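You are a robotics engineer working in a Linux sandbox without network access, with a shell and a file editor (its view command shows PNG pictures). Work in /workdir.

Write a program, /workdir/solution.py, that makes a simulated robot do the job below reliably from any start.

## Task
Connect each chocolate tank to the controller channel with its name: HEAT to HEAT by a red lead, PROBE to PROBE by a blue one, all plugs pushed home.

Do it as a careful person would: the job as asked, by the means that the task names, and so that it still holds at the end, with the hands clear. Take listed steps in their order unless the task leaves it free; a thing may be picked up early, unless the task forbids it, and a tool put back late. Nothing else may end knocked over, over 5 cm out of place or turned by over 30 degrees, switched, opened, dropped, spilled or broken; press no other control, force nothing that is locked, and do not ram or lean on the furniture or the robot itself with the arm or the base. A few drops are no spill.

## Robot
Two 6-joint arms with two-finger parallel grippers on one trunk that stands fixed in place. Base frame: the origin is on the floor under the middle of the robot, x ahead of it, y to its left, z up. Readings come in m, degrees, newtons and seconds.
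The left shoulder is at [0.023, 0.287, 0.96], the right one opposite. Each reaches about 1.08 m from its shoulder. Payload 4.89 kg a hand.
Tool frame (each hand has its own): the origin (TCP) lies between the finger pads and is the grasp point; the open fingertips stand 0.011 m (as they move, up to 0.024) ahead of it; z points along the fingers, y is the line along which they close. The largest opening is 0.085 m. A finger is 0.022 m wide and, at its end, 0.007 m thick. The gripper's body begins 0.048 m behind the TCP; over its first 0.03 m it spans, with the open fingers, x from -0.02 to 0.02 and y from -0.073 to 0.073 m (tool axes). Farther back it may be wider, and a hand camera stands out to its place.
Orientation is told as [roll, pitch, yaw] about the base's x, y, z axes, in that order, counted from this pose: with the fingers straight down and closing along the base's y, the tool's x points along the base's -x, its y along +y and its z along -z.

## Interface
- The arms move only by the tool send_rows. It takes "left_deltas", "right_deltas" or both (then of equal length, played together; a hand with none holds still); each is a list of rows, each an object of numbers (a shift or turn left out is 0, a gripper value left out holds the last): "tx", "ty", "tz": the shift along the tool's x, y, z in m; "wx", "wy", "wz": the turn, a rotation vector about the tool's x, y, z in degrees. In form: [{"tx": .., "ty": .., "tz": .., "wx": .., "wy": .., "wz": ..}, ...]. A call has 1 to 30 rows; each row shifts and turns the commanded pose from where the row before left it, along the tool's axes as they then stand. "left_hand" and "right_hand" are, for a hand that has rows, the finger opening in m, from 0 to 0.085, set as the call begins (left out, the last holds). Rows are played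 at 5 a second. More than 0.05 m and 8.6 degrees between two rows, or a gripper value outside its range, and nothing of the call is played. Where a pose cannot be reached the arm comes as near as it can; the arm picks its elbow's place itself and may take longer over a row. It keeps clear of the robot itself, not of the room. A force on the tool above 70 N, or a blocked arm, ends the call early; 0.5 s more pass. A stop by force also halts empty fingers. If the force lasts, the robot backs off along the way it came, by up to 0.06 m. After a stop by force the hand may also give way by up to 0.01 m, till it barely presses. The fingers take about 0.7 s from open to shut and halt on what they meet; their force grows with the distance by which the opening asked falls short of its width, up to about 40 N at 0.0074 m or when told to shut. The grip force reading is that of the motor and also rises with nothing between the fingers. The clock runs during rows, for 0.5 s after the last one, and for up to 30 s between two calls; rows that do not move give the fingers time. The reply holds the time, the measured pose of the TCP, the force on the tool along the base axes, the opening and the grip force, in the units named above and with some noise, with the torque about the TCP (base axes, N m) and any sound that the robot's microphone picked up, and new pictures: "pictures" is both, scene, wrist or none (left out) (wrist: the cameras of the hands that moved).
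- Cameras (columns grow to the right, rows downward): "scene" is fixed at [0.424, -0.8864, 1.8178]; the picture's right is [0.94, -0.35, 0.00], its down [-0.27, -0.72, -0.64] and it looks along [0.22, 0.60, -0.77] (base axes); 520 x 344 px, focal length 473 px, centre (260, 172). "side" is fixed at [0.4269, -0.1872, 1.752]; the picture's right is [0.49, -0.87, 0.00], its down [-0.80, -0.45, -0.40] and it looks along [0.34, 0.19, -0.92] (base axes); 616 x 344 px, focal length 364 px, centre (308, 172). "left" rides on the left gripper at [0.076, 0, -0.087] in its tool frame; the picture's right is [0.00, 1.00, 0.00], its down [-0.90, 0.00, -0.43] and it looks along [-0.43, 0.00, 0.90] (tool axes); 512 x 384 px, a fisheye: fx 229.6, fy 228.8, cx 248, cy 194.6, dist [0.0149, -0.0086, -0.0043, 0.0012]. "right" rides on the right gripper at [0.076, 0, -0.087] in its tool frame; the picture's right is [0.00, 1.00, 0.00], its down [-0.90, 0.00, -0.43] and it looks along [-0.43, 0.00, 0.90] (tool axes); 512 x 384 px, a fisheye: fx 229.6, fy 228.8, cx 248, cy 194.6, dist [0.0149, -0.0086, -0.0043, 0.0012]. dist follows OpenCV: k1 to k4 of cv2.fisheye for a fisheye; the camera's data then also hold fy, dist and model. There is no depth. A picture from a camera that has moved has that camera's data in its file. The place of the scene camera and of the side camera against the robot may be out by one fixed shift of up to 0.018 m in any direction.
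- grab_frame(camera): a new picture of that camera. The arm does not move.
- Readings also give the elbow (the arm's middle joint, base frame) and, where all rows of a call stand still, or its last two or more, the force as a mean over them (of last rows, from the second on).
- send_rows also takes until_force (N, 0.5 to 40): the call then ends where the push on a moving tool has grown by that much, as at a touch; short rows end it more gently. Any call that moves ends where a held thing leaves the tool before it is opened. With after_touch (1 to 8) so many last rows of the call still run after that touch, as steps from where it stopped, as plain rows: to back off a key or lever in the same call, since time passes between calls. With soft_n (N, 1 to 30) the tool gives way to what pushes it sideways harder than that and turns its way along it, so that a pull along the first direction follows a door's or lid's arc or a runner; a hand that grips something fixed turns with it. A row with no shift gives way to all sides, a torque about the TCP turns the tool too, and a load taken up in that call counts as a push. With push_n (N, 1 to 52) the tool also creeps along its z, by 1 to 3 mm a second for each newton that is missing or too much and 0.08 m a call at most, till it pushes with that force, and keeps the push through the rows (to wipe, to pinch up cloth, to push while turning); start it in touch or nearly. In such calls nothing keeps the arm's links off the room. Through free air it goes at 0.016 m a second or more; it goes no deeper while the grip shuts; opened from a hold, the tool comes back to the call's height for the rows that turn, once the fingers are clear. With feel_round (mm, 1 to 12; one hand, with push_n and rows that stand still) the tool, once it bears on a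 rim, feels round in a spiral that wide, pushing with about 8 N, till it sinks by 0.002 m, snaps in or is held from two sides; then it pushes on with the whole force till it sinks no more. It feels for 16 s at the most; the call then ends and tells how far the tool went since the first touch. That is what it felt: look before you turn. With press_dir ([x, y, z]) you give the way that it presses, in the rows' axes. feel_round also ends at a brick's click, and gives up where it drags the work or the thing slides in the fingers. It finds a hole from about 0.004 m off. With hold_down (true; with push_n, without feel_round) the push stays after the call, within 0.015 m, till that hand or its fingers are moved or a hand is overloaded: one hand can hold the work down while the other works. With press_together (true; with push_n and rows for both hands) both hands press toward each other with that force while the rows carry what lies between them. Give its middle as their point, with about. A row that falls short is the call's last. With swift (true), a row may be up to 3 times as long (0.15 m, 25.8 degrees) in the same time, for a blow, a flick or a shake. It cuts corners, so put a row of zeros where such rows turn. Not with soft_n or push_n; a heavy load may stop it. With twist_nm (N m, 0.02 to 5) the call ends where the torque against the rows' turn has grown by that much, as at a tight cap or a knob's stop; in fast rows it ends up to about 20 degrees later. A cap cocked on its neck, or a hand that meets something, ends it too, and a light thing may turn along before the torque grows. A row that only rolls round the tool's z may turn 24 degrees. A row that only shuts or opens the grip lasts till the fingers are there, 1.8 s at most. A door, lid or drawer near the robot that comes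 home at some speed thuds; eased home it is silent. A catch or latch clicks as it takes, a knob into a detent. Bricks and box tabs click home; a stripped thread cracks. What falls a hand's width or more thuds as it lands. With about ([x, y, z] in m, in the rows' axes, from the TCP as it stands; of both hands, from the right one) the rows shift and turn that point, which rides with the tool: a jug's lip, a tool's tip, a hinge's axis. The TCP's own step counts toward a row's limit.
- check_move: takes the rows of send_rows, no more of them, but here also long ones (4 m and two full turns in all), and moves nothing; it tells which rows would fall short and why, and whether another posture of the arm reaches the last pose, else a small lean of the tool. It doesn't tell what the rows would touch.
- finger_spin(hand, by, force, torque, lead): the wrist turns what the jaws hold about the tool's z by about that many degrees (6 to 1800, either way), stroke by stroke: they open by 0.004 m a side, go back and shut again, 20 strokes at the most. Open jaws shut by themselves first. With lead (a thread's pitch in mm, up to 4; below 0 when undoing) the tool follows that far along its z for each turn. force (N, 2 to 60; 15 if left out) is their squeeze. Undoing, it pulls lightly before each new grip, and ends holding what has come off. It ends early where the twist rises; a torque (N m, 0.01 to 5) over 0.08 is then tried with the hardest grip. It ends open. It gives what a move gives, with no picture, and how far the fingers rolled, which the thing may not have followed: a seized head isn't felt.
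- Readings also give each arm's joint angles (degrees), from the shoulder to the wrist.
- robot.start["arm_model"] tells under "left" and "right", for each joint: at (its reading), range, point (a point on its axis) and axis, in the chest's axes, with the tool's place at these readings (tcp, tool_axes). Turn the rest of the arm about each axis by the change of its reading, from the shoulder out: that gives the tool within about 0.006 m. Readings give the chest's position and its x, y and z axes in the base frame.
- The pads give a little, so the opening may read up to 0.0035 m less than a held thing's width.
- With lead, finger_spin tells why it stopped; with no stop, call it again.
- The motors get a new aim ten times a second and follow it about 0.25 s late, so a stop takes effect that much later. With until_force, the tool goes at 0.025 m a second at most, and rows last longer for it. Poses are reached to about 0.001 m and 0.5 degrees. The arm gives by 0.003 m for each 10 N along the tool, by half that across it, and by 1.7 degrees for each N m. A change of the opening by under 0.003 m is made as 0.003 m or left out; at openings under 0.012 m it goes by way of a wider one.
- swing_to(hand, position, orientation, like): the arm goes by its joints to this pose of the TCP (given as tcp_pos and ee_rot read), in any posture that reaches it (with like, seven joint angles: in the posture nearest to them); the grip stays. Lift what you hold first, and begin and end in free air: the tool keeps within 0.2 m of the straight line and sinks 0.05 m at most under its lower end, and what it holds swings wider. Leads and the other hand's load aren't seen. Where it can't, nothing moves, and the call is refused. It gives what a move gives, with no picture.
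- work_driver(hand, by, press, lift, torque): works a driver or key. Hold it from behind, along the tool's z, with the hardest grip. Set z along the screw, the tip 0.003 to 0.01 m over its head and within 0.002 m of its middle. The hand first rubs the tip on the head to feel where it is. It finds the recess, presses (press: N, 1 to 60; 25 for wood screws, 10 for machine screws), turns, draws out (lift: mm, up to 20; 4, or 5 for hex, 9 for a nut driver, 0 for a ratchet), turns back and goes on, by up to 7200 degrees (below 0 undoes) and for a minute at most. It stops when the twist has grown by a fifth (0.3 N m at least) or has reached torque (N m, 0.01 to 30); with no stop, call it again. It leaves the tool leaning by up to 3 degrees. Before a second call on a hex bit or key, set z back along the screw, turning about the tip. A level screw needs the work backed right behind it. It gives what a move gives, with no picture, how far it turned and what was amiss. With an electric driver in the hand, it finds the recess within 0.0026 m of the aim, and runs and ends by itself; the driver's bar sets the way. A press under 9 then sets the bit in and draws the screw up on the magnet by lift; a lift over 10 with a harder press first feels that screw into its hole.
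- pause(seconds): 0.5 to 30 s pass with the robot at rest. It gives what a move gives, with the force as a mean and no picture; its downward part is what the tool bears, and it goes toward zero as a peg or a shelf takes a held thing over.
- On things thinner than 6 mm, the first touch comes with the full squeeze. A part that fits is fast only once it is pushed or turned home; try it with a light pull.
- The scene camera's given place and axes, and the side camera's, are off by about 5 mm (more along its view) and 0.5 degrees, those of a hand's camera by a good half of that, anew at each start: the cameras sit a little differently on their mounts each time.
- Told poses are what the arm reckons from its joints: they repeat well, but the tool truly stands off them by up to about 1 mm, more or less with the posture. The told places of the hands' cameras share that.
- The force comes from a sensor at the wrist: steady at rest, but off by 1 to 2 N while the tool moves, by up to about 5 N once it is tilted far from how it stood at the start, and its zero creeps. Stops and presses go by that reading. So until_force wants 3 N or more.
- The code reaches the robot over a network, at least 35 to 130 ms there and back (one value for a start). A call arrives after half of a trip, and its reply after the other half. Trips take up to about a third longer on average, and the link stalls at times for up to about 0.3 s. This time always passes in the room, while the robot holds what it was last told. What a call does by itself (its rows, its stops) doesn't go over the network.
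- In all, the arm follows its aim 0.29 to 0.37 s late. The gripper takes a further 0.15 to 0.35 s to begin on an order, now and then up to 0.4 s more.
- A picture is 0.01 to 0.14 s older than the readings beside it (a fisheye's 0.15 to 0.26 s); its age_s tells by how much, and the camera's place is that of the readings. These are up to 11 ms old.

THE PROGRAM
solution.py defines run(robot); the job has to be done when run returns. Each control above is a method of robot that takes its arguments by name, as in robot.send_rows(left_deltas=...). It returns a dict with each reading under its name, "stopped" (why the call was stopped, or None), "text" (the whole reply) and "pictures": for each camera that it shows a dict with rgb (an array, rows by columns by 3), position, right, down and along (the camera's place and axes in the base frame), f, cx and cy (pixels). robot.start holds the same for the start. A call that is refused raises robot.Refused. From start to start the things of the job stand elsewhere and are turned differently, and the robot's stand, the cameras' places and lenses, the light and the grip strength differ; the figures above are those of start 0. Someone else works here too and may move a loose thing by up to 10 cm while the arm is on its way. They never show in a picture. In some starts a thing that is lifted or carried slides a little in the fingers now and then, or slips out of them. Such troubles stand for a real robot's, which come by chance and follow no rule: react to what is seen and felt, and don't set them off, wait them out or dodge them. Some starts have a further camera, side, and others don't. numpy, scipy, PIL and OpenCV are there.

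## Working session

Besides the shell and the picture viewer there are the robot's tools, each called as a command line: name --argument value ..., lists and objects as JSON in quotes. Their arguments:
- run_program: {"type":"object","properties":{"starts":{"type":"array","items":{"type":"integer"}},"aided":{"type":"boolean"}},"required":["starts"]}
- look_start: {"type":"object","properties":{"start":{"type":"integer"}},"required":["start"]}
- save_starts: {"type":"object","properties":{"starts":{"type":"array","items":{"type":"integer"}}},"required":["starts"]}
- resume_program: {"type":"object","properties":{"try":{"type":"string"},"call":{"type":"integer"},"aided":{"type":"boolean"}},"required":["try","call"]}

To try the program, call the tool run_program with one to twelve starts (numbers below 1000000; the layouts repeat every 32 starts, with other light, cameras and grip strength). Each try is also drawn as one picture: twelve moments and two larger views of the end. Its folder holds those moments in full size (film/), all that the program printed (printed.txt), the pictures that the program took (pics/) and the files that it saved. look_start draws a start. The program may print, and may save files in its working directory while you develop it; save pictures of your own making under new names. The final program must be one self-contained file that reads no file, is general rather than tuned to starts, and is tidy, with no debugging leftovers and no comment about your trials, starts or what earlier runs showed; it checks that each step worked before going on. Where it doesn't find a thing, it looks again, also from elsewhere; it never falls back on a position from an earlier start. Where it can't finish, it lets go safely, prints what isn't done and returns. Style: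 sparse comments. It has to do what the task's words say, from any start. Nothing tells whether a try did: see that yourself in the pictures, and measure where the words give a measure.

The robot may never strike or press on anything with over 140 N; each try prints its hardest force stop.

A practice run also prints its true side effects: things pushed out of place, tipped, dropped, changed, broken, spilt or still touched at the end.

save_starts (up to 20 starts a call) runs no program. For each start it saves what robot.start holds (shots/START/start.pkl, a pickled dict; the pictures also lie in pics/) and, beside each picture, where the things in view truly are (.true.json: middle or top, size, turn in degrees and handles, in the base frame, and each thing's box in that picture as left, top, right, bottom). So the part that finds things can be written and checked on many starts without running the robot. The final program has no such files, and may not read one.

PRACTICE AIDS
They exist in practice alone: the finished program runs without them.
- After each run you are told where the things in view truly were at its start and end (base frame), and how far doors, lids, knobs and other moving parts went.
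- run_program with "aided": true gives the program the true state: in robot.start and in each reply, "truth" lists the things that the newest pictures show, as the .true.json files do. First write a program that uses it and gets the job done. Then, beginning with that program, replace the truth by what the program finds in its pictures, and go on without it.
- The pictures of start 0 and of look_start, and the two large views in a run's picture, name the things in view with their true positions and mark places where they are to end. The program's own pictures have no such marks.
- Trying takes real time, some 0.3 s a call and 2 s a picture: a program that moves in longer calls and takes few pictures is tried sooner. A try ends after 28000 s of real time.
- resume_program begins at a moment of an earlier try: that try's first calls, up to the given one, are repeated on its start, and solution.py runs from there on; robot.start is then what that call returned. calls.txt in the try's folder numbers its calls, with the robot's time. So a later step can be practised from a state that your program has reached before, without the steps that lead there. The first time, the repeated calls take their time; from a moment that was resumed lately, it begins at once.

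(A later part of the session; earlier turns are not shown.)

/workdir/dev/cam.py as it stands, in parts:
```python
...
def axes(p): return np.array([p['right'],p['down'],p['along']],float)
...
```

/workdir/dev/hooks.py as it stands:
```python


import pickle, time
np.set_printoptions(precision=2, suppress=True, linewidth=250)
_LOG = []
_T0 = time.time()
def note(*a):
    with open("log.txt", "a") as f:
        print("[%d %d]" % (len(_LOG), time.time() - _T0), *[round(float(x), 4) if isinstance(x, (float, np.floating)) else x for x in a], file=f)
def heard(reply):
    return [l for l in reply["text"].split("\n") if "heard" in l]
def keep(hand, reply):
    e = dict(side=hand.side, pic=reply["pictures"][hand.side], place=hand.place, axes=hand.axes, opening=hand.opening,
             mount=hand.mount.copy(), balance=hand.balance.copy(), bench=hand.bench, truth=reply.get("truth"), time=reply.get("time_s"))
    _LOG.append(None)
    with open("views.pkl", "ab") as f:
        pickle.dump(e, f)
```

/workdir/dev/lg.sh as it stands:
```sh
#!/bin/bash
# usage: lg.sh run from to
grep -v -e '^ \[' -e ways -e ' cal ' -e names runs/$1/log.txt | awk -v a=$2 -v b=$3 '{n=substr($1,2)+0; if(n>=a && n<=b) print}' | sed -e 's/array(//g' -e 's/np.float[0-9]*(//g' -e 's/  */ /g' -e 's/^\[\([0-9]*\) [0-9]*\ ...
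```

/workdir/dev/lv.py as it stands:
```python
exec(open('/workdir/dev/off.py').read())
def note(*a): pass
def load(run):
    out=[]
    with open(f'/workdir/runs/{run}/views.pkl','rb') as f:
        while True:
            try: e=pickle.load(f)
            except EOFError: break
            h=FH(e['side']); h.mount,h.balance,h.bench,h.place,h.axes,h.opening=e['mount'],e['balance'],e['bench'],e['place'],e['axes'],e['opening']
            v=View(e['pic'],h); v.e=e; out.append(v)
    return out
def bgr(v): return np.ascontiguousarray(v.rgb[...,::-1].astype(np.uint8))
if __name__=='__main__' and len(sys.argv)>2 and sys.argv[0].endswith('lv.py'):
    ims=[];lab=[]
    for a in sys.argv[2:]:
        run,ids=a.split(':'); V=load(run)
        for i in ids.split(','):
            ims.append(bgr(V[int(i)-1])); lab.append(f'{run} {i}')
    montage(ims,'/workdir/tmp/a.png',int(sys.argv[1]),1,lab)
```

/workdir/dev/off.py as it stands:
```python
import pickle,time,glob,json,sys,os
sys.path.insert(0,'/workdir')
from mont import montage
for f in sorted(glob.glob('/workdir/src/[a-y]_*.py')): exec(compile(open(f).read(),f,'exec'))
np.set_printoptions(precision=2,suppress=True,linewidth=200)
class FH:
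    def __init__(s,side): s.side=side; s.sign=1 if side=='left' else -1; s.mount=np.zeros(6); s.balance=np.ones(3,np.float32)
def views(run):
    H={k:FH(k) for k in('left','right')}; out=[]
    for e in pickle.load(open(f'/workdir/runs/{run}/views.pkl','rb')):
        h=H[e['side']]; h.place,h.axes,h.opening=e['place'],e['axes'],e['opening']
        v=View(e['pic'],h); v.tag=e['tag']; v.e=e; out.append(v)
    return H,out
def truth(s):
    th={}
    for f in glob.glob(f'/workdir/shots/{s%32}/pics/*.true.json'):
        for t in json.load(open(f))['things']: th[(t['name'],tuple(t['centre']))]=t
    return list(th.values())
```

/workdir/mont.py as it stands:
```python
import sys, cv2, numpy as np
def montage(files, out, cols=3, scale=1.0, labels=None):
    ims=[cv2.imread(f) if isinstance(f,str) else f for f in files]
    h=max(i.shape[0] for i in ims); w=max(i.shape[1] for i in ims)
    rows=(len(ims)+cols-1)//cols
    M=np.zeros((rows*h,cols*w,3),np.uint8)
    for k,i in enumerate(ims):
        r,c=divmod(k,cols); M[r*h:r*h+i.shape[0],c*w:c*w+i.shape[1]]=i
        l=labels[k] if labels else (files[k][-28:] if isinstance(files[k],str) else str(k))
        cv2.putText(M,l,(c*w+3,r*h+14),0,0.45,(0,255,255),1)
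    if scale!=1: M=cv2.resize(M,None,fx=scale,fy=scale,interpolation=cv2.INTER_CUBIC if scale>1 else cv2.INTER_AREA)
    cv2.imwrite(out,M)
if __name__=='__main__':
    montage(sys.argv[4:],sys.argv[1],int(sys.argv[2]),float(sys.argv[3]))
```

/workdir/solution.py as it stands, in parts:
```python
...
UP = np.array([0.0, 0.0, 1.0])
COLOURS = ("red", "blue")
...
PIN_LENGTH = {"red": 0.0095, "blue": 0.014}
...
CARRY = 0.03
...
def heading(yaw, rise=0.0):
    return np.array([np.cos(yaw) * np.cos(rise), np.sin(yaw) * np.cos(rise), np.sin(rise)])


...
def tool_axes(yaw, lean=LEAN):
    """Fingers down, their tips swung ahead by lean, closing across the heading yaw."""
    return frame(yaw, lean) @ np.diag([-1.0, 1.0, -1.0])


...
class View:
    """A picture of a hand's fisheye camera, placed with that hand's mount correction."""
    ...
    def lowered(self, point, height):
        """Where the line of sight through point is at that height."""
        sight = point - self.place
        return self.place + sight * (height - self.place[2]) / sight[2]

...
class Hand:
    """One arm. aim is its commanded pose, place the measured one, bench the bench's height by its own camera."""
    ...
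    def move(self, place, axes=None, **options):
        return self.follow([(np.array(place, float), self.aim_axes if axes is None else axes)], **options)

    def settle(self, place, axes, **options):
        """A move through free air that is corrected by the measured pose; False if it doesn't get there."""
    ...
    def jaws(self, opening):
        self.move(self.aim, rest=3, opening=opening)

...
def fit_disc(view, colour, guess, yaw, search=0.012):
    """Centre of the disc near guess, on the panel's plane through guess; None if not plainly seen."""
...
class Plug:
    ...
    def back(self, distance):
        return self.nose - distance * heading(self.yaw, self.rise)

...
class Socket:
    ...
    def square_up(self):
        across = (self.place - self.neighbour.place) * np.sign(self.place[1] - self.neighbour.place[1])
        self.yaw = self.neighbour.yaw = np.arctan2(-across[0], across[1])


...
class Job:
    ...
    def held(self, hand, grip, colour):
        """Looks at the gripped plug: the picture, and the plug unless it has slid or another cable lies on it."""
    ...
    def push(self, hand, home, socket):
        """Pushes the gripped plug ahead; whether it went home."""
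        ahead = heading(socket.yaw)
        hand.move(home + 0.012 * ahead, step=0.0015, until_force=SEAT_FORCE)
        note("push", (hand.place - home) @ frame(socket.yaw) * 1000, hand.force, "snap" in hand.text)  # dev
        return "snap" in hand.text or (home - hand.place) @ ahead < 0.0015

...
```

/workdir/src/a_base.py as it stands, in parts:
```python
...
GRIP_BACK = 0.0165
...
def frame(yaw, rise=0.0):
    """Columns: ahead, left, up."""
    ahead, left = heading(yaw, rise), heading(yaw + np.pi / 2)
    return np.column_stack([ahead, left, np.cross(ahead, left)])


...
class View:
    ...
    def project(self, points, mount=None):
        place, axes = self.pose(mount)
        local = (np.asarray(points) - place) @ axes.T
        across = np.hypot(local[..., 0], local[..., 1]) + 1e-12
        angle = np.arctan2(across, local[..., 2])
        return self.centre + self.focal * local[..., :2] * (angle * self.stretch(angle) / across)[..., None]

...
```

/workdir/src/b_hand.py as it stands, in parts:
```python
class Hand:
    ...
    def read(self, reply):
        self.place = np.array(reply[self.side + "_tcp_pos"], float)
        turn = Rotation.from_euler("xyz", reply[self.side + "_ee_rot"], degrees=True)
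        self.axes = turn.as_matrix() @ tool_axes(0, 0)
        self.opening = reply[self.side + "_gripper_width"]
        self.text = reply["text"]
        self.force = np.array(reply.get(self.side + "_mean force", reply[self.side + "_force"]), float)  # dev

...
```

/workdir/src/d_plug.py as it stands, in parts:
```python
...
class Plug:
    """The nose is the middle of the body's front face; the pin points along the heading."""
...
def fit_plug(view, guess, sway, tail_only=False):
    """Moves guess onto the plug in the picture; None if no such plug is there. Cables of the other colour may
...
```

```bash
cd /workdir && for x in "12 37 40" "14 31 34" "34 61 64" "49 49 52" "49 55 58" "5 49 52" "5 55 58" "5 61 75" "6 37 40"; do set -- $x; echo "== $1"; dev/lg.sh 010_start$1 $(($2-1)) $3 120 | grep -v -e cost -e plugs -e resettle | awk '/push/{c++; if(c>1) next} {print}'; done
```

```text
== 12
[36] ORDER 7 blue [ 0.8 -0.37 0.75] 20.598 0
[37] hover [ 0.8 -0.37 0.75] [20.48 0. ] 0.888 0.0
[37] touch [-0.73 0.72 0.97]
[38] grip 0.012 [-16.26 0.41 25.82] [-0.38 -1.14] 0.842 0.0
[39] held ([ 0.1 , 0.06, -0.1 ]), [-0.13, -0.94]), 0.81, 0.0)
[40] held ([ 0.23, 0.21, -0.12]), [ 0.23, -0.85]), 0.82, 0.0)
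[40] socket [0.12 0.16 0. ]
[40] push [-5.65 0.41 -0.89] [ 0.1 1.5 -0.2] False
== 14
[30] ORDER 5 blue [ 0.83 -0.31 0.75] 11.995 0
[31] hover [ 0.83 -0.31 0.75] [11.99 0. ] 0.883 0.0
[31] touch [-0.18 -0.32 0.93]
[32] grip 0.013 [-16.5 -0.17 26.56] [-0.19 -1.15] 0.811 0.0
[33] held ([ 0.37, 0.17, -0.06]), [ 0.19, -0.88]), 0.82, 0.0)
[34] held ([-0. , -0.03, -0.01]), [0.22, 0.95]), 0.84, 0.0)
[34] socket [ 0.67 -0.18 0. ]
[34] push [-6.06 0.3 -0.06] [-0.3 -0.2 -0.7] False
== 34
[60] ORDER 1 blue [0.8 0.07 0.75] -13.107 0
[61] hover [0.8 0.07 0.75] [-13.49 0. ] 0.882 0.0
[61] touch [1.05 0.97 0.36]
[62] grip 0.012 [-16.59 -0.01 26.12] [ 0.18 -1.29] 0.833 0.0
[63] held ([-0.3 , 0.04, -0.06]), [ 0.45, -0.89]), 0.83, 0.0)
[64] held ([-0.16, 0.33, -0.03]), [0.39, 0.41]), 0.85, 0.0)
[64] socket [ 0.15 -0.03 0. ]
[64] push [-3.82 0.13 -0.71] [ 2.2 -0.4 -0.5] False
== 49
[48] ORDER 7 blue [ 0.82 -0.35 0.75] 2.059 0
[49] hover [ 0.82 -0.35 0.75] [1.93 0. ] 0.880 0.0
[49] touch [-0.54 1.54 0.34]
[50] grip 0.012 [-16.36 -0.7 25.43] [-0.83 -1.52] 0.813 0.0
[51] held ([ 0.73, 0.15, -0.08]), [-0.67, -1.25]), 0.81, 0.0)
[52] held ([ 0.38, 0.3 , -0.04]), [-0.31, -1. ]), 0.85, 0.0)
[52] socket [-0.29 -0.05 0. ]
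[52] push [-2.19 -0.29 -0.33] [ 6.5 0.7 -0.2] False
== 49
[54] ORDER 5 blue [ 0.81 -0.22 0.75] -28.600 0
[55] hover [ 0.81 -0.22 0.75] [-28.56 0. ] 0.882 0.0
[55] touch [0.11 0.03 0.44]
[56] grip 0.012 [-15.39 -0.49 25.21] [-0.36 -1.48] 0.821 0.0
[57] held ([ 0.21, 0.09, -0.07]), [-0.74, -1.1 ]), 0.83, 0.0)
[58] held ([ 0.05, 0.39, -0. ]), [-0.29, 0.67]), 0.85, 0.0)
[58] socket [0.08 0.3 0. ]
[58] push [-5.56 0.04 -0.64] [-0.4 0.4 1.3] False
== 5
[48] ORDER 3 blue [ 0.81 -0.12 0.75] 18.936 0
[49] hover [ 0.81 -0.12 0.75] [19.16 0. ] 0.878 0.0
[49] touch [1.08 0.19 0.16]
[50] grip 0.012 [-16.64 -0.69 25.22] [-0.53 -1.18] 0.842 0.0
[51] held ([ 0.22, -0.59, -0.01]), [-1.09, 1.36]), 0.83, 0.0)
[52] held ([ 0.01, -0.35, -0.05]), [-0.53, 0.95]), 0.85, 0.0)
[52] socket [-1.25 1.67 0. ]
[52] push [-5.21 0.28 -0.44] [ 1.6 0.8 -1.3] False
== 5
[54] ORDER 3 blue [ 0.78 -0.11 0.75] 1.373 1
[55] hover [ 0.78 -0.11 0.75] [2.21 0. ] 0.879 0.0
[55] touch [-0.91 -0.24 0.26]
[56] grip 0.013 [-15.38 -1.15 24.93] [-0.68 -1.52] 0.824 0.0
[57] held ([ 0.03, 0.28, -0.1 ]), [-0.64, -1.23]), 0.82, 0.0)
[58] held ([-0.58, -0.1 , -0.04]), [-0.72, 1.87]), 0.84, 0.0)
[58] socket [-1.2 1.7 0. ]
[58] push [-8.74 -0.05 -1.28] [ 0.3 0.8 -0.5] False
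== 5
[60] ORDER 2 red [0.82 0.05 0.75] 26.480 0
[61] hover [0.82 0.05 0.75] [26.91 0. ] 0.891 0.0
[61] touch [-1.35 0.76 -0.04]
[62] grip 0.014 [-15.37 -0.93 23.65] [ 0.5 -1.4] 0.797 0.0
[63] held ([ 0.55, 0.12, -0.1 ]), [-0.16, -0.97]), 0.81, 0.0)
[64] held ([ 1.05, 0.34, -0.11]), [ 0.25, -1.08]), 0.8, 0.0)
[64] socket [-1.17 1.72 0. ]
[64] push [-0.54 0.43 0.1 ] [ 0.5 0.9 -1.1] True
[66] ORDER 1 blue [0.77 0. 0.75] 0.365 0
[67] hover [0.77 0. 0.75] [0.76 0. ] 0.873 0.0
[67] touch [-0.31 0.38 -0.25]
[68] grip 0.013 [-14.96 -1.75 25.85] [-1.23 -1.36] 0.854 0.0
[69] held ([ 0.7 , 0.03, -0.08]), [-1.17, -1.03]), 0.85, 0.0)
[70] held ([ 0.91, 0.27, -0.07]), [-1.02, -0.97]), 0.87, 0.0)
[70] socket [ 0.53 -0.1 0. ]
[72] ORDER 3 blue [ 0.78 -0.12 0.75] -27.919 2
[73] PULL 0.053 [-26.93 -26.93] [0.0), 0.02), 0.02), 0.04), 0.05), 0.08), 0.06), 0.08)]
[73] touch [-0.02 -0.15 0.06]
[75] ORDER 3 blue [ 0.79 -0.12 0.75] -19.142 3
== 6
[36] ORDER 1 blue [0.77 0.02 0.75] 26.259 0
[37] hover [0.77 0.02 0.75] [26.04 0. ] 0.879 0.0
[37] touch [0.83 1.12 0.04]
[38] grip 0.012 [-16.27 -0.44 25.17] [-0.23 -1.28] 0.823 0.0
[39] held ([-0.19, -0.26, -0.06]), [-0.14, -1.04]), 0.83, 0.0)
[40] held ([ 0.52, 0.42, -0.03]), [0.44, 0.22]), 0.89, 0.0)
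[40] socket [ 0.41 -0.15 0. ]
[40] push [-4.69 0.5 -0.19] [-1.2 0.5 -0.3] False
```

```bash
cd /workdir && python3 - <<'E'
import re,glob,numpy as np
for f in sorted(glob.glob('runs/010_start*/log.txt')):
    rows=[];cur=None
    for l in open(f):
        l2=l.replace('float32','').replace('float64','')
        n=[float(x) for x in re.findall(r'-?\d+\.?\d*(?:e-?\d+)?',l2)]
        if 'ORDER' in l: cur=dict(s=int(n[2]),c=l.split()[4][0],h=[],p=[]); rows.append(cur)
        elif ' held' in l and 'None' not in l: cur['h'].append(n[6])
        elif ' push' in l: cur['p'].append(n[2])
    print(f[9:-8], ' | '.join(f"{r['s']}{r['c']} {'/'.join('%.1f'%x for x in r['h'])}{' FAIL%d'%len(r['p']) if r['p'] and r['p'][0]<-2 else ''}" for r in rows if r['h']))
E
python3 - <<'E'
import json
t=json.load(open('/workdir/shots/0/pics/000_side.true.json'))
print([x for x in t['things'] if 'plug' in x['name']][:1])
E
cat > /workdir/dev/crop.py <<'E'
exec(open('/workdir/dev/lv.py').read())
ims=[];lab=[]
for a in sys.argv[2:]:
    run,ids=a.split(':'); V=load(run)
    for i in ids.split(','):
        v=V[int(i)-1]; c=v.project(v.hand.place+v.hand.axes@[0.004,0,0.02]).astype(int)
        ims.append(cv2.resize(bgr(v)[c[1]-60:c[1]+50,c[0]-30:c[0]+30],None,fx=4,fy=4,interpolation=cv2.INTER_CUBIC)); lab.append(f'{run[4:]} {i}')
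montage(ims,'/workdir/tmp/a.png',int(sys.argv[1]),1,lab)
E
cd /workdir; python3 dev/crop.py 6 010_start5:50,51,52,56,57,58 010_start12:38,39,40,44,45,46
```

```text
start10 4r -1.7/-0.6 | 5b -1.3/0.0 | 6r -1.2/-1.5 | 7b -0.9/-0.8 | 2r -1.5/-0.9 | 0r 0.1/-1.4 | 3b -1.2/-0.2 | 1b -0.2/-0.7
start11 2r -1.0/-0.5 | 0r -1.2/-1.3 | 1b -0.9/-0.7 | 7b -1.0/-0.6 | 3b -1.1/-1.1 | 4r -0.0/-0.5 | 5b -0.7/-0.5 | 6r -1.1/-1.2
start12 1b -1.0/-0.7 | 2r -1.3/-0.5 | 0r -1.2/-1.1 | 7b -0.9/-0.8 FAIL7 | 5b -1.1/-0.4 | 6r -1.2/-0.9 | 7b -0.9/-0.9 | 3b -0.1/0.0
start14 4r -0.9/-0.6 | 3b -0.7/-0.2 | 5b -0.9/0.9 FAIL7 | 6r 0.3/-0.9 | 2r -1.1/-0.6 | 1b -1.4/-0.8 | 0r -1.3/-1.4 | 7b -1.0/-1.0 | 5b -0.9/-0.7
start33 4r -1.3/-0.5 | 3b -0.9/-0.7 | 2r -1.4/-0.9 | 1b -0.8/-0.7 | 0r -1.3/-1.3 | 7b -1.5/-1.1 | 5b -0.6/-0.5 | 6r 1.3/1.1
start34 3b -0.7/-0.5 | 0r -1.3/-1.5 | 7b -1.1/-1.2 | 5b -0.8/0.2 | 4r -1.4/-0.4 | 6r -1.6/-1.2 | 2r -1.5/-1.1 | 1b -0.9/0.4 FAIL3
start36 2r -2.4/-1.1 | 0r -1.3/-1.1 | 1b -1.1/-0.9 | 7b -1.3/-1.3 | 5b -0.6/-0.6 | 6r -0.8/-1.1 | 4r -1.6/-0.9 | 3b -1.0/-0.8
start49 3b -0.4/-0.8 | 4r -1.8/-1.0 | 2r -1.5/-1.1 | 1b 0.3/-1.0 | 0r -1.2/-1.5 | 7b -1.2/-1.0 FAIL3 | 5b -1.1/0.7 FAIL7 | 6r -1.2/-1.2 | 5b -1.1/-0.7
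start5 5b -0.6/0.4 | 7b -0.7/-0.7 | 6r -1.7/-0.2 | 0r 0.1/-1.2 | 4r 0.6/-1.1 | 3b 1.4/0.9 FAIL7 | 3b -1.2/1.9 FAIL7 | 2r -1.0/-1.1 | 1b -1.0/-1.0 | 3b -1.0/-0.4
start6 0r -0.2/-1.5 | 7b -1.3/-0.6 | 2r -1.1/-0.1 | 1b -1.0/0.2 FAIL4 | 5b -0.9/-0.4 | 6r -0.2/-1.1 | 4r -0.3/-0.0
start7 2r -1.2/-0.5 | 0r -0.8/-1.2 | 6r -1.4/-1.0 | 4r -1.0/-0.4 | 3b 0.8 | 5b -1.2/-0.8 | 7b -1.0/-1.0 | 1b -0.4/-0.5 | 3b -0.9/-0.4
start9 0r -0.2/-1.4 | 7b -1.4/-0.7 | 3b -0.6/-0.4 | 1b -0.0/-0.9 | 4r -1.6/-1.2 | 2r -0.6/-0.8 | 6r -1.0/-0.6 | 5b 1.1/-0.4
[{'name': 'red plug', 'centre': [0.831, 0.272, 0.747], 'size': [0.015, 0.015, 0.05], 'yaw': -100.0, 'tilt': 90, 'foot_top_z': [0.74, 0.755], 'box': [236, 123, 248, 135]}]
```

View /workdir/tmp/a.png

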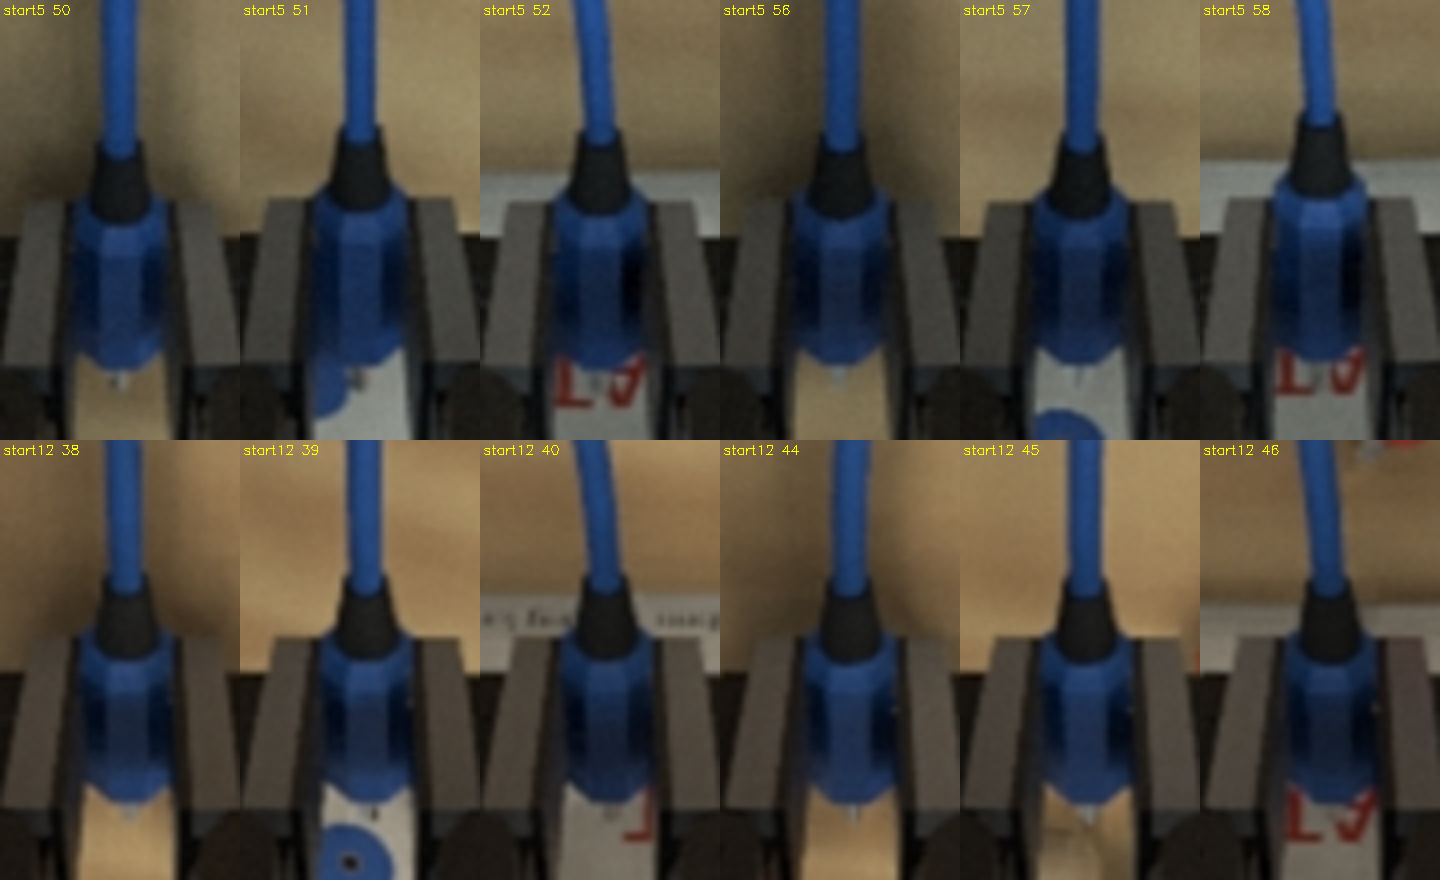

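```bash
cd /workdir && cat > dev/mkres.py <<'E'
"""usage: mkres.py RUN BODYFILE [filled]  -> solution.py that restores the survey of RUN and runs BODYFILE's test(robot, job)"""
import sys,re,pickle,glob,numpy as np
run,body=sys.argv[1:3]; filled=sys.argv[3] if len(sys.argv)>3 else '00000000'
txt=open(f'/workdir/runs/{run}/log.txt').read()
places=[]
for side in('left','right'):
    m=list(re.finditer(r'cal %s .*?\[\[(.*?)\]\]'%side,txt,re.S))[-1]
    places+= (np.array([float(x) for x in re.findall(r'-?\d+\.?\d*',m.group(1))]).reshape(4,3)/1000).tolist()
H={}
with open(f'/workdir/runs/{run}/views.pkl','rb') as f:
    while True:
        try: e=pickle.load(f)
        except EOFError: break
        H[e['side']]=(e['mount'].tolist(),e['balance'].tolist(),float(e['bench']))
src=''.join(open(f).read() for f in sorted(glob.glob('/workdir/src/*.py')))+open('/workdir/dev/hooks.py').read()
src+=f'''
def run(robot):
    hands=[Hand(robot,"left"),Hand(robot,"right")]
    for h in hands:
        m,b,z={H!r}[h.side]; h.mount,h.balance,h.bench=np.array(m),np.array(b,np.float32),z
    S=[Socket(COLOURS[i%2],np.array(p),filled={filled!r}[i]=="1") for i,p in enumerate({places!r})]
    for i,s in enumerate(S): s.neighbour=S[i^1]; s.mate=S[i^2]
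    for s in S: s.square_up()
    test(robot,Job(hands,S))
'''+open(body).read()
open('/workdir/solution.py','w').write(src)
E
cat > dev/callof.sh <<'E'
#!/bin/bash
# call number of the Nth picture
r=$1; shift
for n in "$@"; do echo -n "pic $n: "; grep grab_frame /workdir/runs/$r/calls.txt | sed -n ${n}p; done
E
chmod +x dev/callof.sh; dev/callof.sh 010_start5 56 57 58; dev/callof.sh 010_start12 38 40 65;  dev/callof.sh 010_start6 62 41 56; grep -A4 ' cal ' runs/010_start5/log.txt | head -10
cat > dev/b1.py <<'E'
def show(robot,hand,tag):
    r=robot.grab_frame(camera=hand.side); keep(hand,r)
    P=[t for t in r["truth"]["things"] if "plug" in t["name"]] if isinstance(r["truth"],dict) else [t for t in r["truth"] if "plug" in t["name"]]
    t=min(P,key=lambda t:np.linalg.norm(np.array(t["centre"])-hand.place))
    print(tag,t["name"],t["centre"],t.get("tilt"),t.get("yaw"),t["foot_top_z"],"rel",((np.array(t["centre"])-hand.place)@hand.axes*1000).round(1),"open",hand.opening)
    return View(r["pictures"][hand.side],hand)
def test(robot,job):
    hand=min(job.hands,key=lambda h:h.opening)
    socket=job.sockets[SOCK]
    view=show(robot,hand,"gate")
    grip=np.array([-16,-1,25.2])/1000
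    plug=job.held(hand,grip,socket.colour)[1]
    target=socket.plug(hand.bench).nose; axes=tool_axes(socket.yaw)
    centre=view.lowered(fit_disc(view,socket.colour,target,socket.yaw),target[2])
    home=centre-axes@((plug.nose-hand.place)@hand.axes)
    print("fit",((plug.back(0.0155)-hand.place)@hand.axes*1000).round(1),np.degrees(plug.rise))
    off=(PIN_LENGTH[socket.colour]+0.006)*heading(socket.yaw)
    hand.move(home-off+CARRY*UP,step=0.015)
    hand.settle(home-off,axes,step=0.008)
    show(robot,hand,"before")
    ok=job.push(hand,home,socket); print(ok,(hand.place-home)*1000); print(hand.text[:700])
    show(robot,hand,"pushed")
    if not ok:
        hand.jaws(0.023)
        show(robot,hand,"opened")
        hand.jaws(0.0)
        show(robot,hand,"shut")
        ok=job.push(hand,home,socket); print(ok,(hand.place-home)*1000)
        show(robot,hand,"pushed")
E
(echo "SOCK=3"; cat dev/b1.py) > tmp/body.py; python3 dev/mkres.py 010_start5 tmp/body.py; python3 -c "import solution"
```

```text
pic 56: 217 469.1 s grab_frame
pic 57: 219 473.0 s grab_frame
pic 58: 221 479.0 s grab_frame
pic 38: 128 265.6 s grab_frame
pic 40: 133 277.4 s grab_frame
pic 65: 255 541.1 s grab_frame
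pic 62: 233 491.0 s grab_frame
pic 41: 147 302.4 s grab_frame
pic 56: 209 441.4 s grab_frame
[9 50] cal left 38 38 [6, 7, 7, 7] [ 4.07  2.3  -1.56 -0.18 -4.57  0.39] [[ 863.58  129.59  776.31]
 [ 867.91   59.66  776.29]
 [ 873.24  -58.63  776.38]
 [ 870.27 -114.56  776.42]]
[16 78] cal right 36 36 [6, 7, 7, 7] [-1.62  1.    1.41  2.48 -3.87 -6.45] [[ 865.24 -176.63  775.56]
 [ 862.71 -232.63  775.26]
 [ 859.63 -367.28  775.43]
 [ 855.73 -436.92  775.5 ]]
[16 78] names (np.float32(0.97116953), ((0, 1), (2, 3))) (np.float32(0.24593526), ((0, 3), (1, 2)))
```

resume_program --try "010_start5" --call 221 --aided true

```text
start 5: the program ran to its end; ended at 494 s after 13 calls; force stops 0; side effects: mt probe lead dark b is still touched; picture: runs/011_start5/film.png
truly, at the start (base frame, m): red lead middle [0.701, 0.107, 0.743]; red plug middle [0.806, 0.177, 0.747], turned -88.0 degrees; red plug middle [0.811, 0.047, 0.747], turned -88.0 degrees; blue lead middle [0.673, -0.097, 0.743]; blue plug middle [0.756, 0.0, 0.746], turned -71.0 degrees; blue plug middle [0.798, -0.123, 0.746], turned -71.0 degrees; red lead middle [0.663, -0.191, 0.744]; red plug middle [0.709, -0.074, 0.747], turned -52.0 degrees; red plug middle [0.788, -0.177, 0.747], turned -53.0 degrees; blue lead middle [0.623, -0.408, 0.743]; blue plug middle [0.731, -0.34, 0.746], turned -88.0 degrees; blue plug middle [0.734, -0.47, 0.746], turned -88.0 degrees
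truly, at the end (base frame, m): red lead middle [0.726, 0.075, 0.751]; red plug middle [0.848, 0.13, 0.776], turned -87.0 degrees; red plug middle [0.81, 0.044, 0.747], turned -63.0 degrees; blue lead middle [0.703, -0.074, 0.75]; blue plug middle [0.756, 0.004, 0.746], turned -93.0 degrees; blue plug middle [0.854, -0.112, 0.775], turned -93.0 degrees; red lead middle [0.748, -0.268, 0.758]; red plug middle [0.851, -0.176, 0.776], turned -93.0 degrees; red plug middle [0.845, -0.366, 0.775], turned -93.0 degrees; blue lead middle [0.747, -0.329, 0.757]; blue plug middle [0.85, -0.232, 0.776], turned -93.0 degrees; blue plug middle [0.843, -0.436, 0.776], turned -93.0 degrees; tempering controller middle [1.043, -0.154, 0.795], turned -93.0 degrees; dark chocolate tank middle [1.04, 0.107, 0.803], turned -87.0 degrees; milk chocolate tank middle [1.033, -0.412, 0.803], turned -93.0 degrees
gate blue plug [0.837, -0.066, 0.804] 96 -93.0 [0.794, 0.813] rel [-4.6 -0.4 22.7] open 0.0129
fit [ 0.2 -0.9 21.4] 1.8553239796407786
before blue plug [0.838, -0.111, 0.775] 96 -93.0 [0.766, 0.785] rel [-4.1 -0.9 22.6] open 0.0129
False [-8.34  0.16 -0.98]
time_s: 486.6
left_tcp_pos: [0.619, 0.39, 1.0284]
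left_ee_rot: [0.0, -0.4, 0.1]
left_force: [0.8, 0.2, 0.2]
left_moment: [-0.04, 0.1, -0.01]
left_gripper_width: 0.0851
left_finger_force: 0.1
left_joint angles: [-10.8, 8.9, 0.0, 97.4, 106.7, 89.9, -10.8]
left_elbow: [0.126, 0.4249, 1.3798]
right_tcp_pos: [0.84, -0.1104, 0.7947]
right_ee_rot: [-0.2, -14.2, -2.9]
right_force: [0.4, 1.2, -0.6]
right_moment: [-0.12, 0.32, -0.04]
right_gripper_width: 0.0129
right_finger_force: 23.0
right_joint angles: [13.7, 53.8, 0.0, 67.7, 135.1, 94.2, 16.1]
right_elbow: [0.392, -0.3321, 1.2109]
right joints allow a turn about the tool's z of: [160.0, -190.0]
chest position: [0.0002, 0.0001, 0.96]
chest axes: [[
pushed blue plug [0.85, -0.112, 0.774] 95 -93.0 [0.765, 0.783] rel [-4.7 -1.  22.5] open 0.0129
opened blue plug [0.85, -0.112, 0.775] 92 -93.0 [0.767, 0.783] rel [-4.2 -1.3 22.4] open 0.0231
shut blue plug [0.849, -0.112, 0.775] 92 -93.0 [0.767, 0.783] rel [-3.3 -1.3 22.2] open 0.0129
False [-3.74 -0.04  0.02]
pushed blue plug [0.854, -0.112, 0.775] 93 -93.0 [0.767, 0.783] rel [-3.9 -0.9 22.4] open 0.0129
```

```bash
cd /workdir && cat > dev/t8.py <<'E'
exec(open('/workdir/dev/lv.py').read())
import re
from multiprocessing import Pool
def nudged(self,change):
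    yaw, rise = np.radians(change[3:]) + [self.yaw, self.rise]
    return Plug(self.colour, self.back(GRIP_BACK) + frame(self.yaw) @ change[:3] / 1000+GRIP_BACK*heading(yaw,rise), yaw, rise)
Plug.nudged=nudged
def one(run):
    V=load(run); rows=[]
    for l in open(f'/workdir/runs/{run}/log.txt'):
        n=[float(x) for x in re.findall(r'-?\d+\.?\d*(?:e-?\d+)?',l.replace('float32','').replace('float64',''))]
        if 'ORDER' in l: cur=dict(s=int(n[2]),c=l.split()[4],h=[],p=[]); rows.append(cur)
        elif ' grip ' in l: cur['g']=np.array(n[3:6])/1000; cur['h'].append(int(n[0]))
        elif ' held' in l: cur['h'].append(int(n[0]))
        elif ' push' in l: cur['p'].append(n[2])
    out=[]
    for r in rows:
        if len(r['h'])<3: continue
        fits=[]
        for k in r['h'][:3]:
            v=V[k-1]; h=v.hand; yaw=np.arctan2(-h.axes[1,0],-h.axes[0,0])
            e=Plug(r['c'],h.place+h.axes@r['g'],yaw)
            p=fit_plug(v,e,np.array([8,3,0.05,2,SW]))
            fits.append([np.degrees(p.rise),(p.back(GRIP_BACK)-e.back(GRIP_BACK))@heading(yaw)*1000] if p else [np.nan]*2)
        f=np.array(fits)
        out.append((run,r['s'],r['c'][0],f[0,0],f[1,0]-f[0,0],f[2,0]-f[0,0],f[2,1]-f[0,1],r['p'][0],len(r['p'])))
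    return out
SW=float(sys.argv[1])
R=sum(Pool(8).map(one,sys.argv[2:]),[])
for c in 'rb':
    A=np.array([r[3:] for r in R if r[2]==c]); print(c,'grip',A[:,0].mean().round(1),A[:,0].std().round(1))
    print(' | '.join(f"{r[0][9:]}:{r[1]} {r[5]:.1f},{r[6]:.1f}{' FAIL' if r[7]<-2 else ''}" for r in sorted(R,key=lambda r:r[5]) if r[2]==c))
E
python3 dev/t8.py 5 $(cd runs; ls -d 010_*)
```

```text
r grip -2.5 0.9
33:2 -1.4,-0.8 | 33:6 -1.3,0.1 | 6:6 -1.2,0.8 | 49:0 -1.1,-1.2 | 11:6 -0.9,0.1 | 33:0 -0.9,0.1 | 7:0 -0.8,-1.2 | 6:0 -0.8,-0.3 | 12:0 -0.6,0.3 | 5:0 -0.5,-0.1 | 5:2 -0.5,0.5 | 11:0 -0.4,1.2 | 49:6 -0.4,0.5 | 9:4 -0.4,0.1 | 5:4 -0.4,-0.4 | 14:0 -0.3,-1.2 | 10:0 -0.3,0.1 | 12:6 -0.3,0.1 | 34:0 -0.2,-0.5 | 14:6 -0.2,0.4 | 10:6 -0.2,0.4 | 36:4 -0.2,-0.6 | 36:0 -0.1,1.4 | 36:6 0.0,0.1 | 9:0 0.1,0.3 | 7:6 0.1,1.1 | 34:2 0.1,0.4 | 7:2 0.2,0.6 | 14:4 0.2,0.2 | 49:2 0.2,-0.5 | 14:2 0.4,0.1 | 9:2 0.4,-0.1 | 11:4 0.5,0.7 | 12:2 0.6,-0.3 | 33:4 0.6,0.5 | 49:4 0.7,0.5 | 6:4 0.7,-0.1 | 36:2 0.8,0.3 | 34:6 0.8,0.9 | 10:2 0.8,1.2 | 7:4 0.9,0.5 | 9:6 1.0,-0.7 | 6:2 1.0,0.1 | 11:2 1.1,0.8 | 10:4 1.2,-0.1 | 5:6 2.0,0.1 | 34:4 2.3,-0.2
b grip -2.6 0.5
12:7 -0.6,-0.2 | 7:7 -0.4,-0.3 | 5:7 -0.2,-0.0 | 33:7 -0.2,-0.2 | 12:7 -0.1,-0.1 FAIL | 34:7 -0.0,-0.3 | 10:7 -0.0,-0.1 | 12:1 0.1,-0.1 | 36:7 0.1,0.9 | 11:3 0.2,-0.1 | 14:7 0.2,0.2 | 12:3 0.3,0.6 | 33:3 0.3,0.4 | 9:1 0.4,-0.1 | 36:3 0.5,-0.3 | 5:1 0.6,0.7 | 33:5 0.6,0.4 | 36:1 0.7,0.5 | 10:1 0.7,0.4 | 11:1 0.7,-0.1 | 12:5 0.8,0.9 | 6:7 0.8,0.8 | 49:1 0.8,0.4 | 7:1 0.8,0.2 | 11:5 0.9,0.6 | 7:5 0.9,-0.2 | 11:7 0.9,0.2 | 9:3 0.9,0.7 | 6:5 1.0,0.6 | 33:1 1.0,0.1 | 36:5 1.0,1.0 | 49:7 1.0,0.2 FAIL | 49:3 1.0,0.9 | 34:3 1.0,-0.2 | 14:5 1.0,-0.3 | 9:5 1.1,0.8 | 14:1 1.1,0.5 | 9:7 1.1,0.6 | 14:3 1.3,0.2 | 5:3 1.6,0.2 | 49:5 1.6,1.0 | 7:3 1.7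,-0.3 | 10:3 2.1,1.1 | 34:5 2.2,-0.6 | 10:5 2.3,0.0 | 6:1 2.8,0.2 FAIL | 34:1 3.2,-0.7 FAIL | 5:5 3.6,-0.3 | 5:3 3.8,-0.6 FAIL | 49:5 3.8,-0.4 FAIL | 14:5 4.6,-0.4 FAIL | 5:3 6.1,-1.3 FAIL
```

```bash
cd /workdir && python3 - <<'E'
exec(open('/workdir/dev/off.py').read())
import re,ast
for f in sorted(glob.glob('runs/010_start*/log.txt')):
    s=int(re.search(r'start(\d+)',f).group(1)); T=truth(s)
    l=[l for l in open(f) if ' plugs ' in l][0]
    P=re.findall(r"\('(\w)', (-?\d+), (-?\d+), (-?\d+)",l)
    tp=[t for t in T if 'plug' in t['name']]
    d=[]
    for c,x,y,a in P:
        p=np.array([int(x),int(y)])/1000-0.014*heading(np.radians(int(a)))[:2]
        d.append(min(np.linalg.norm(np.array(t['centre'][:2])-p) for t in tp if t['name'][0]==c)*1000)
    print(s,np.round(d), sorted(set(t['name'] for t in T)) if s==5 else '')
E
python3 - <<'E'
import json,glob
for t in json.load(open('/workdir/shots/5/pics/000_scene.true.json'))['things']: print(t)
E
```

```text
10 [2. 2. 1. 2. 0. 2. 2. 2.] 
11 [2. 2. 2. 2. 2. 2. 2. 2.] 
12 [1. 1. 1. 2. 1. 3. 1. 3.] 
14 [2. 2. 0. 4. 2. 3. 3. 3.] 
33 [1. 1. 1. 1. 1. 1. 3. 2.] 
34 [1. 1. 1. 1. 2. 4. 1. 2.] 
36 [2. 1. 1. 2. 2. 2. 2. 1.] 
49 [1. 1. 2. 3. 1. 3. 2. 3.] 
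5 [1. 1. 2. 1. 3. 3. 1. 3.] ['blue lead', 'blue plug', 'red lead', 'red plug']
6 [0. 1. 3. 0. 3. 3. 2. 2.] 
7 [2. 1. 1. 1. 4. 2. 4. 2.] 
9 [0. 0. 1. 0. 3. 3. 2. 3.] 
{'name': 'red lead', 'centre': [0.701, 0.107, 0.743], 'corners': [[0.659, 0.061, 0.742], [0.788, 0.046, 0.747], [0.782, 0.176, 0.747], [0.658, 0.154, 0.742]], 'top_z': 0.748, 'box': [148, 107, 221, 152]}
{'name': 'red plug', 'centre': [0.806, 0.177, 0.747], 'size': [0.015, 0.015, 0.05], 'yaw': -88.0, 'tilt': 90, 'foot_top_z': [0.74, 0.755], 'box': [182, 98, 197, 109]}
{'name': 'red plug', 'centre': [0.811, 0.047, 0.747], 'size': [0.015, 0.015, 0.05], 'yaw': -88.0, 'tilt': 90, 'foot_top_z': [0.74, 0.755], 'box': [220, 117, 235, 128]}
{'name': 'blue lead', 'centre': [0.673, -0.097, 0.743], 'corners': [[0.642, -0.151, 0.742], [0.774, -0.132, 0.746], [0.732, -0.009, 0.746], [0.628, -0.055, 0.742]], 'top_z': 0.747, 'box': [198, 148, 274, 202]}
{'name': 'blue plug', 'centre': [0.756, 0.0, 0.746], 'size': [0.013, 0.013, 0.055], 'yaw': -71.0, 'tilt': 90, 'foot_top_z': [0.74, 0.753], 'box': [218, 135, 230, 149]}
{'name': 'blue plug', 'centre': [0.798, -0.123, 0.746], 'size': [0.013, 0.013, 0.055], 'yaw': -71.0, 'tilt': 90, 'foot_top_z': [0.74, 0.753], 'box': [272, 148, 283, 163]}
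{'name': 'red lead', 'centre': [0.663, -0.191, 0.744], 'corners': [[0.655, -0.253, 0.742], [0.769, -0.191, 0.747], [0.691, -0.088, 0.747], [0.601, -0.172, 0.745]], 'top_z': 0.748, 'box': [225, 172, 294, 227]}
{'name': 'red plug', 'centre': [0.709, -0.074, 0.747], 'size': [0.015, 0.015, 0.05], 'yaw': -52.0, 'tilt': 90, 'foot_top_z': [0.74, 0.755], 'box': [229, 157, 237, 173]}
{'name': 'red plug', 'centre': [0.788, -0.177, 0.747], 'size': [0.015, 0.015, 0.05], 'yaw': -53.0, 'tilt': 90, 'foot_top_z': [0.74, 0.755], 'box': [290, 160, 297, 177]}
{'name': 'blue lead', 'centre': [0.623, -0.408, 0.743], 'corners': [[0.577, -0.45, 0.742], [0.709, -0.47, 0.746], [0.705, -0.34, 0.746], [0.593, -0.354, 0.742]], 'top_z': 0.747, 'box': [300, 228, 397, 310]}
{'name': 'blue plug', 'centre': [0.731, -0.34, 0.746], 'size': [0.013, 0.013, 0.055], 'yaw': -88.0, 'tilt': 90, 'foot_top_z': [0.74, 0.753], 'box': [332, 212, 349, 230]}
{'name': 'blue plug', 'centre': [0.734, -0.47, 0.746], 'size': [0.013, 0.013, 0.055], 'yaw': -88.0, 'tilt': 90, 'foot_top_z': [0.74, 0.753], 'box': [394, 246, 411, 267]}
```

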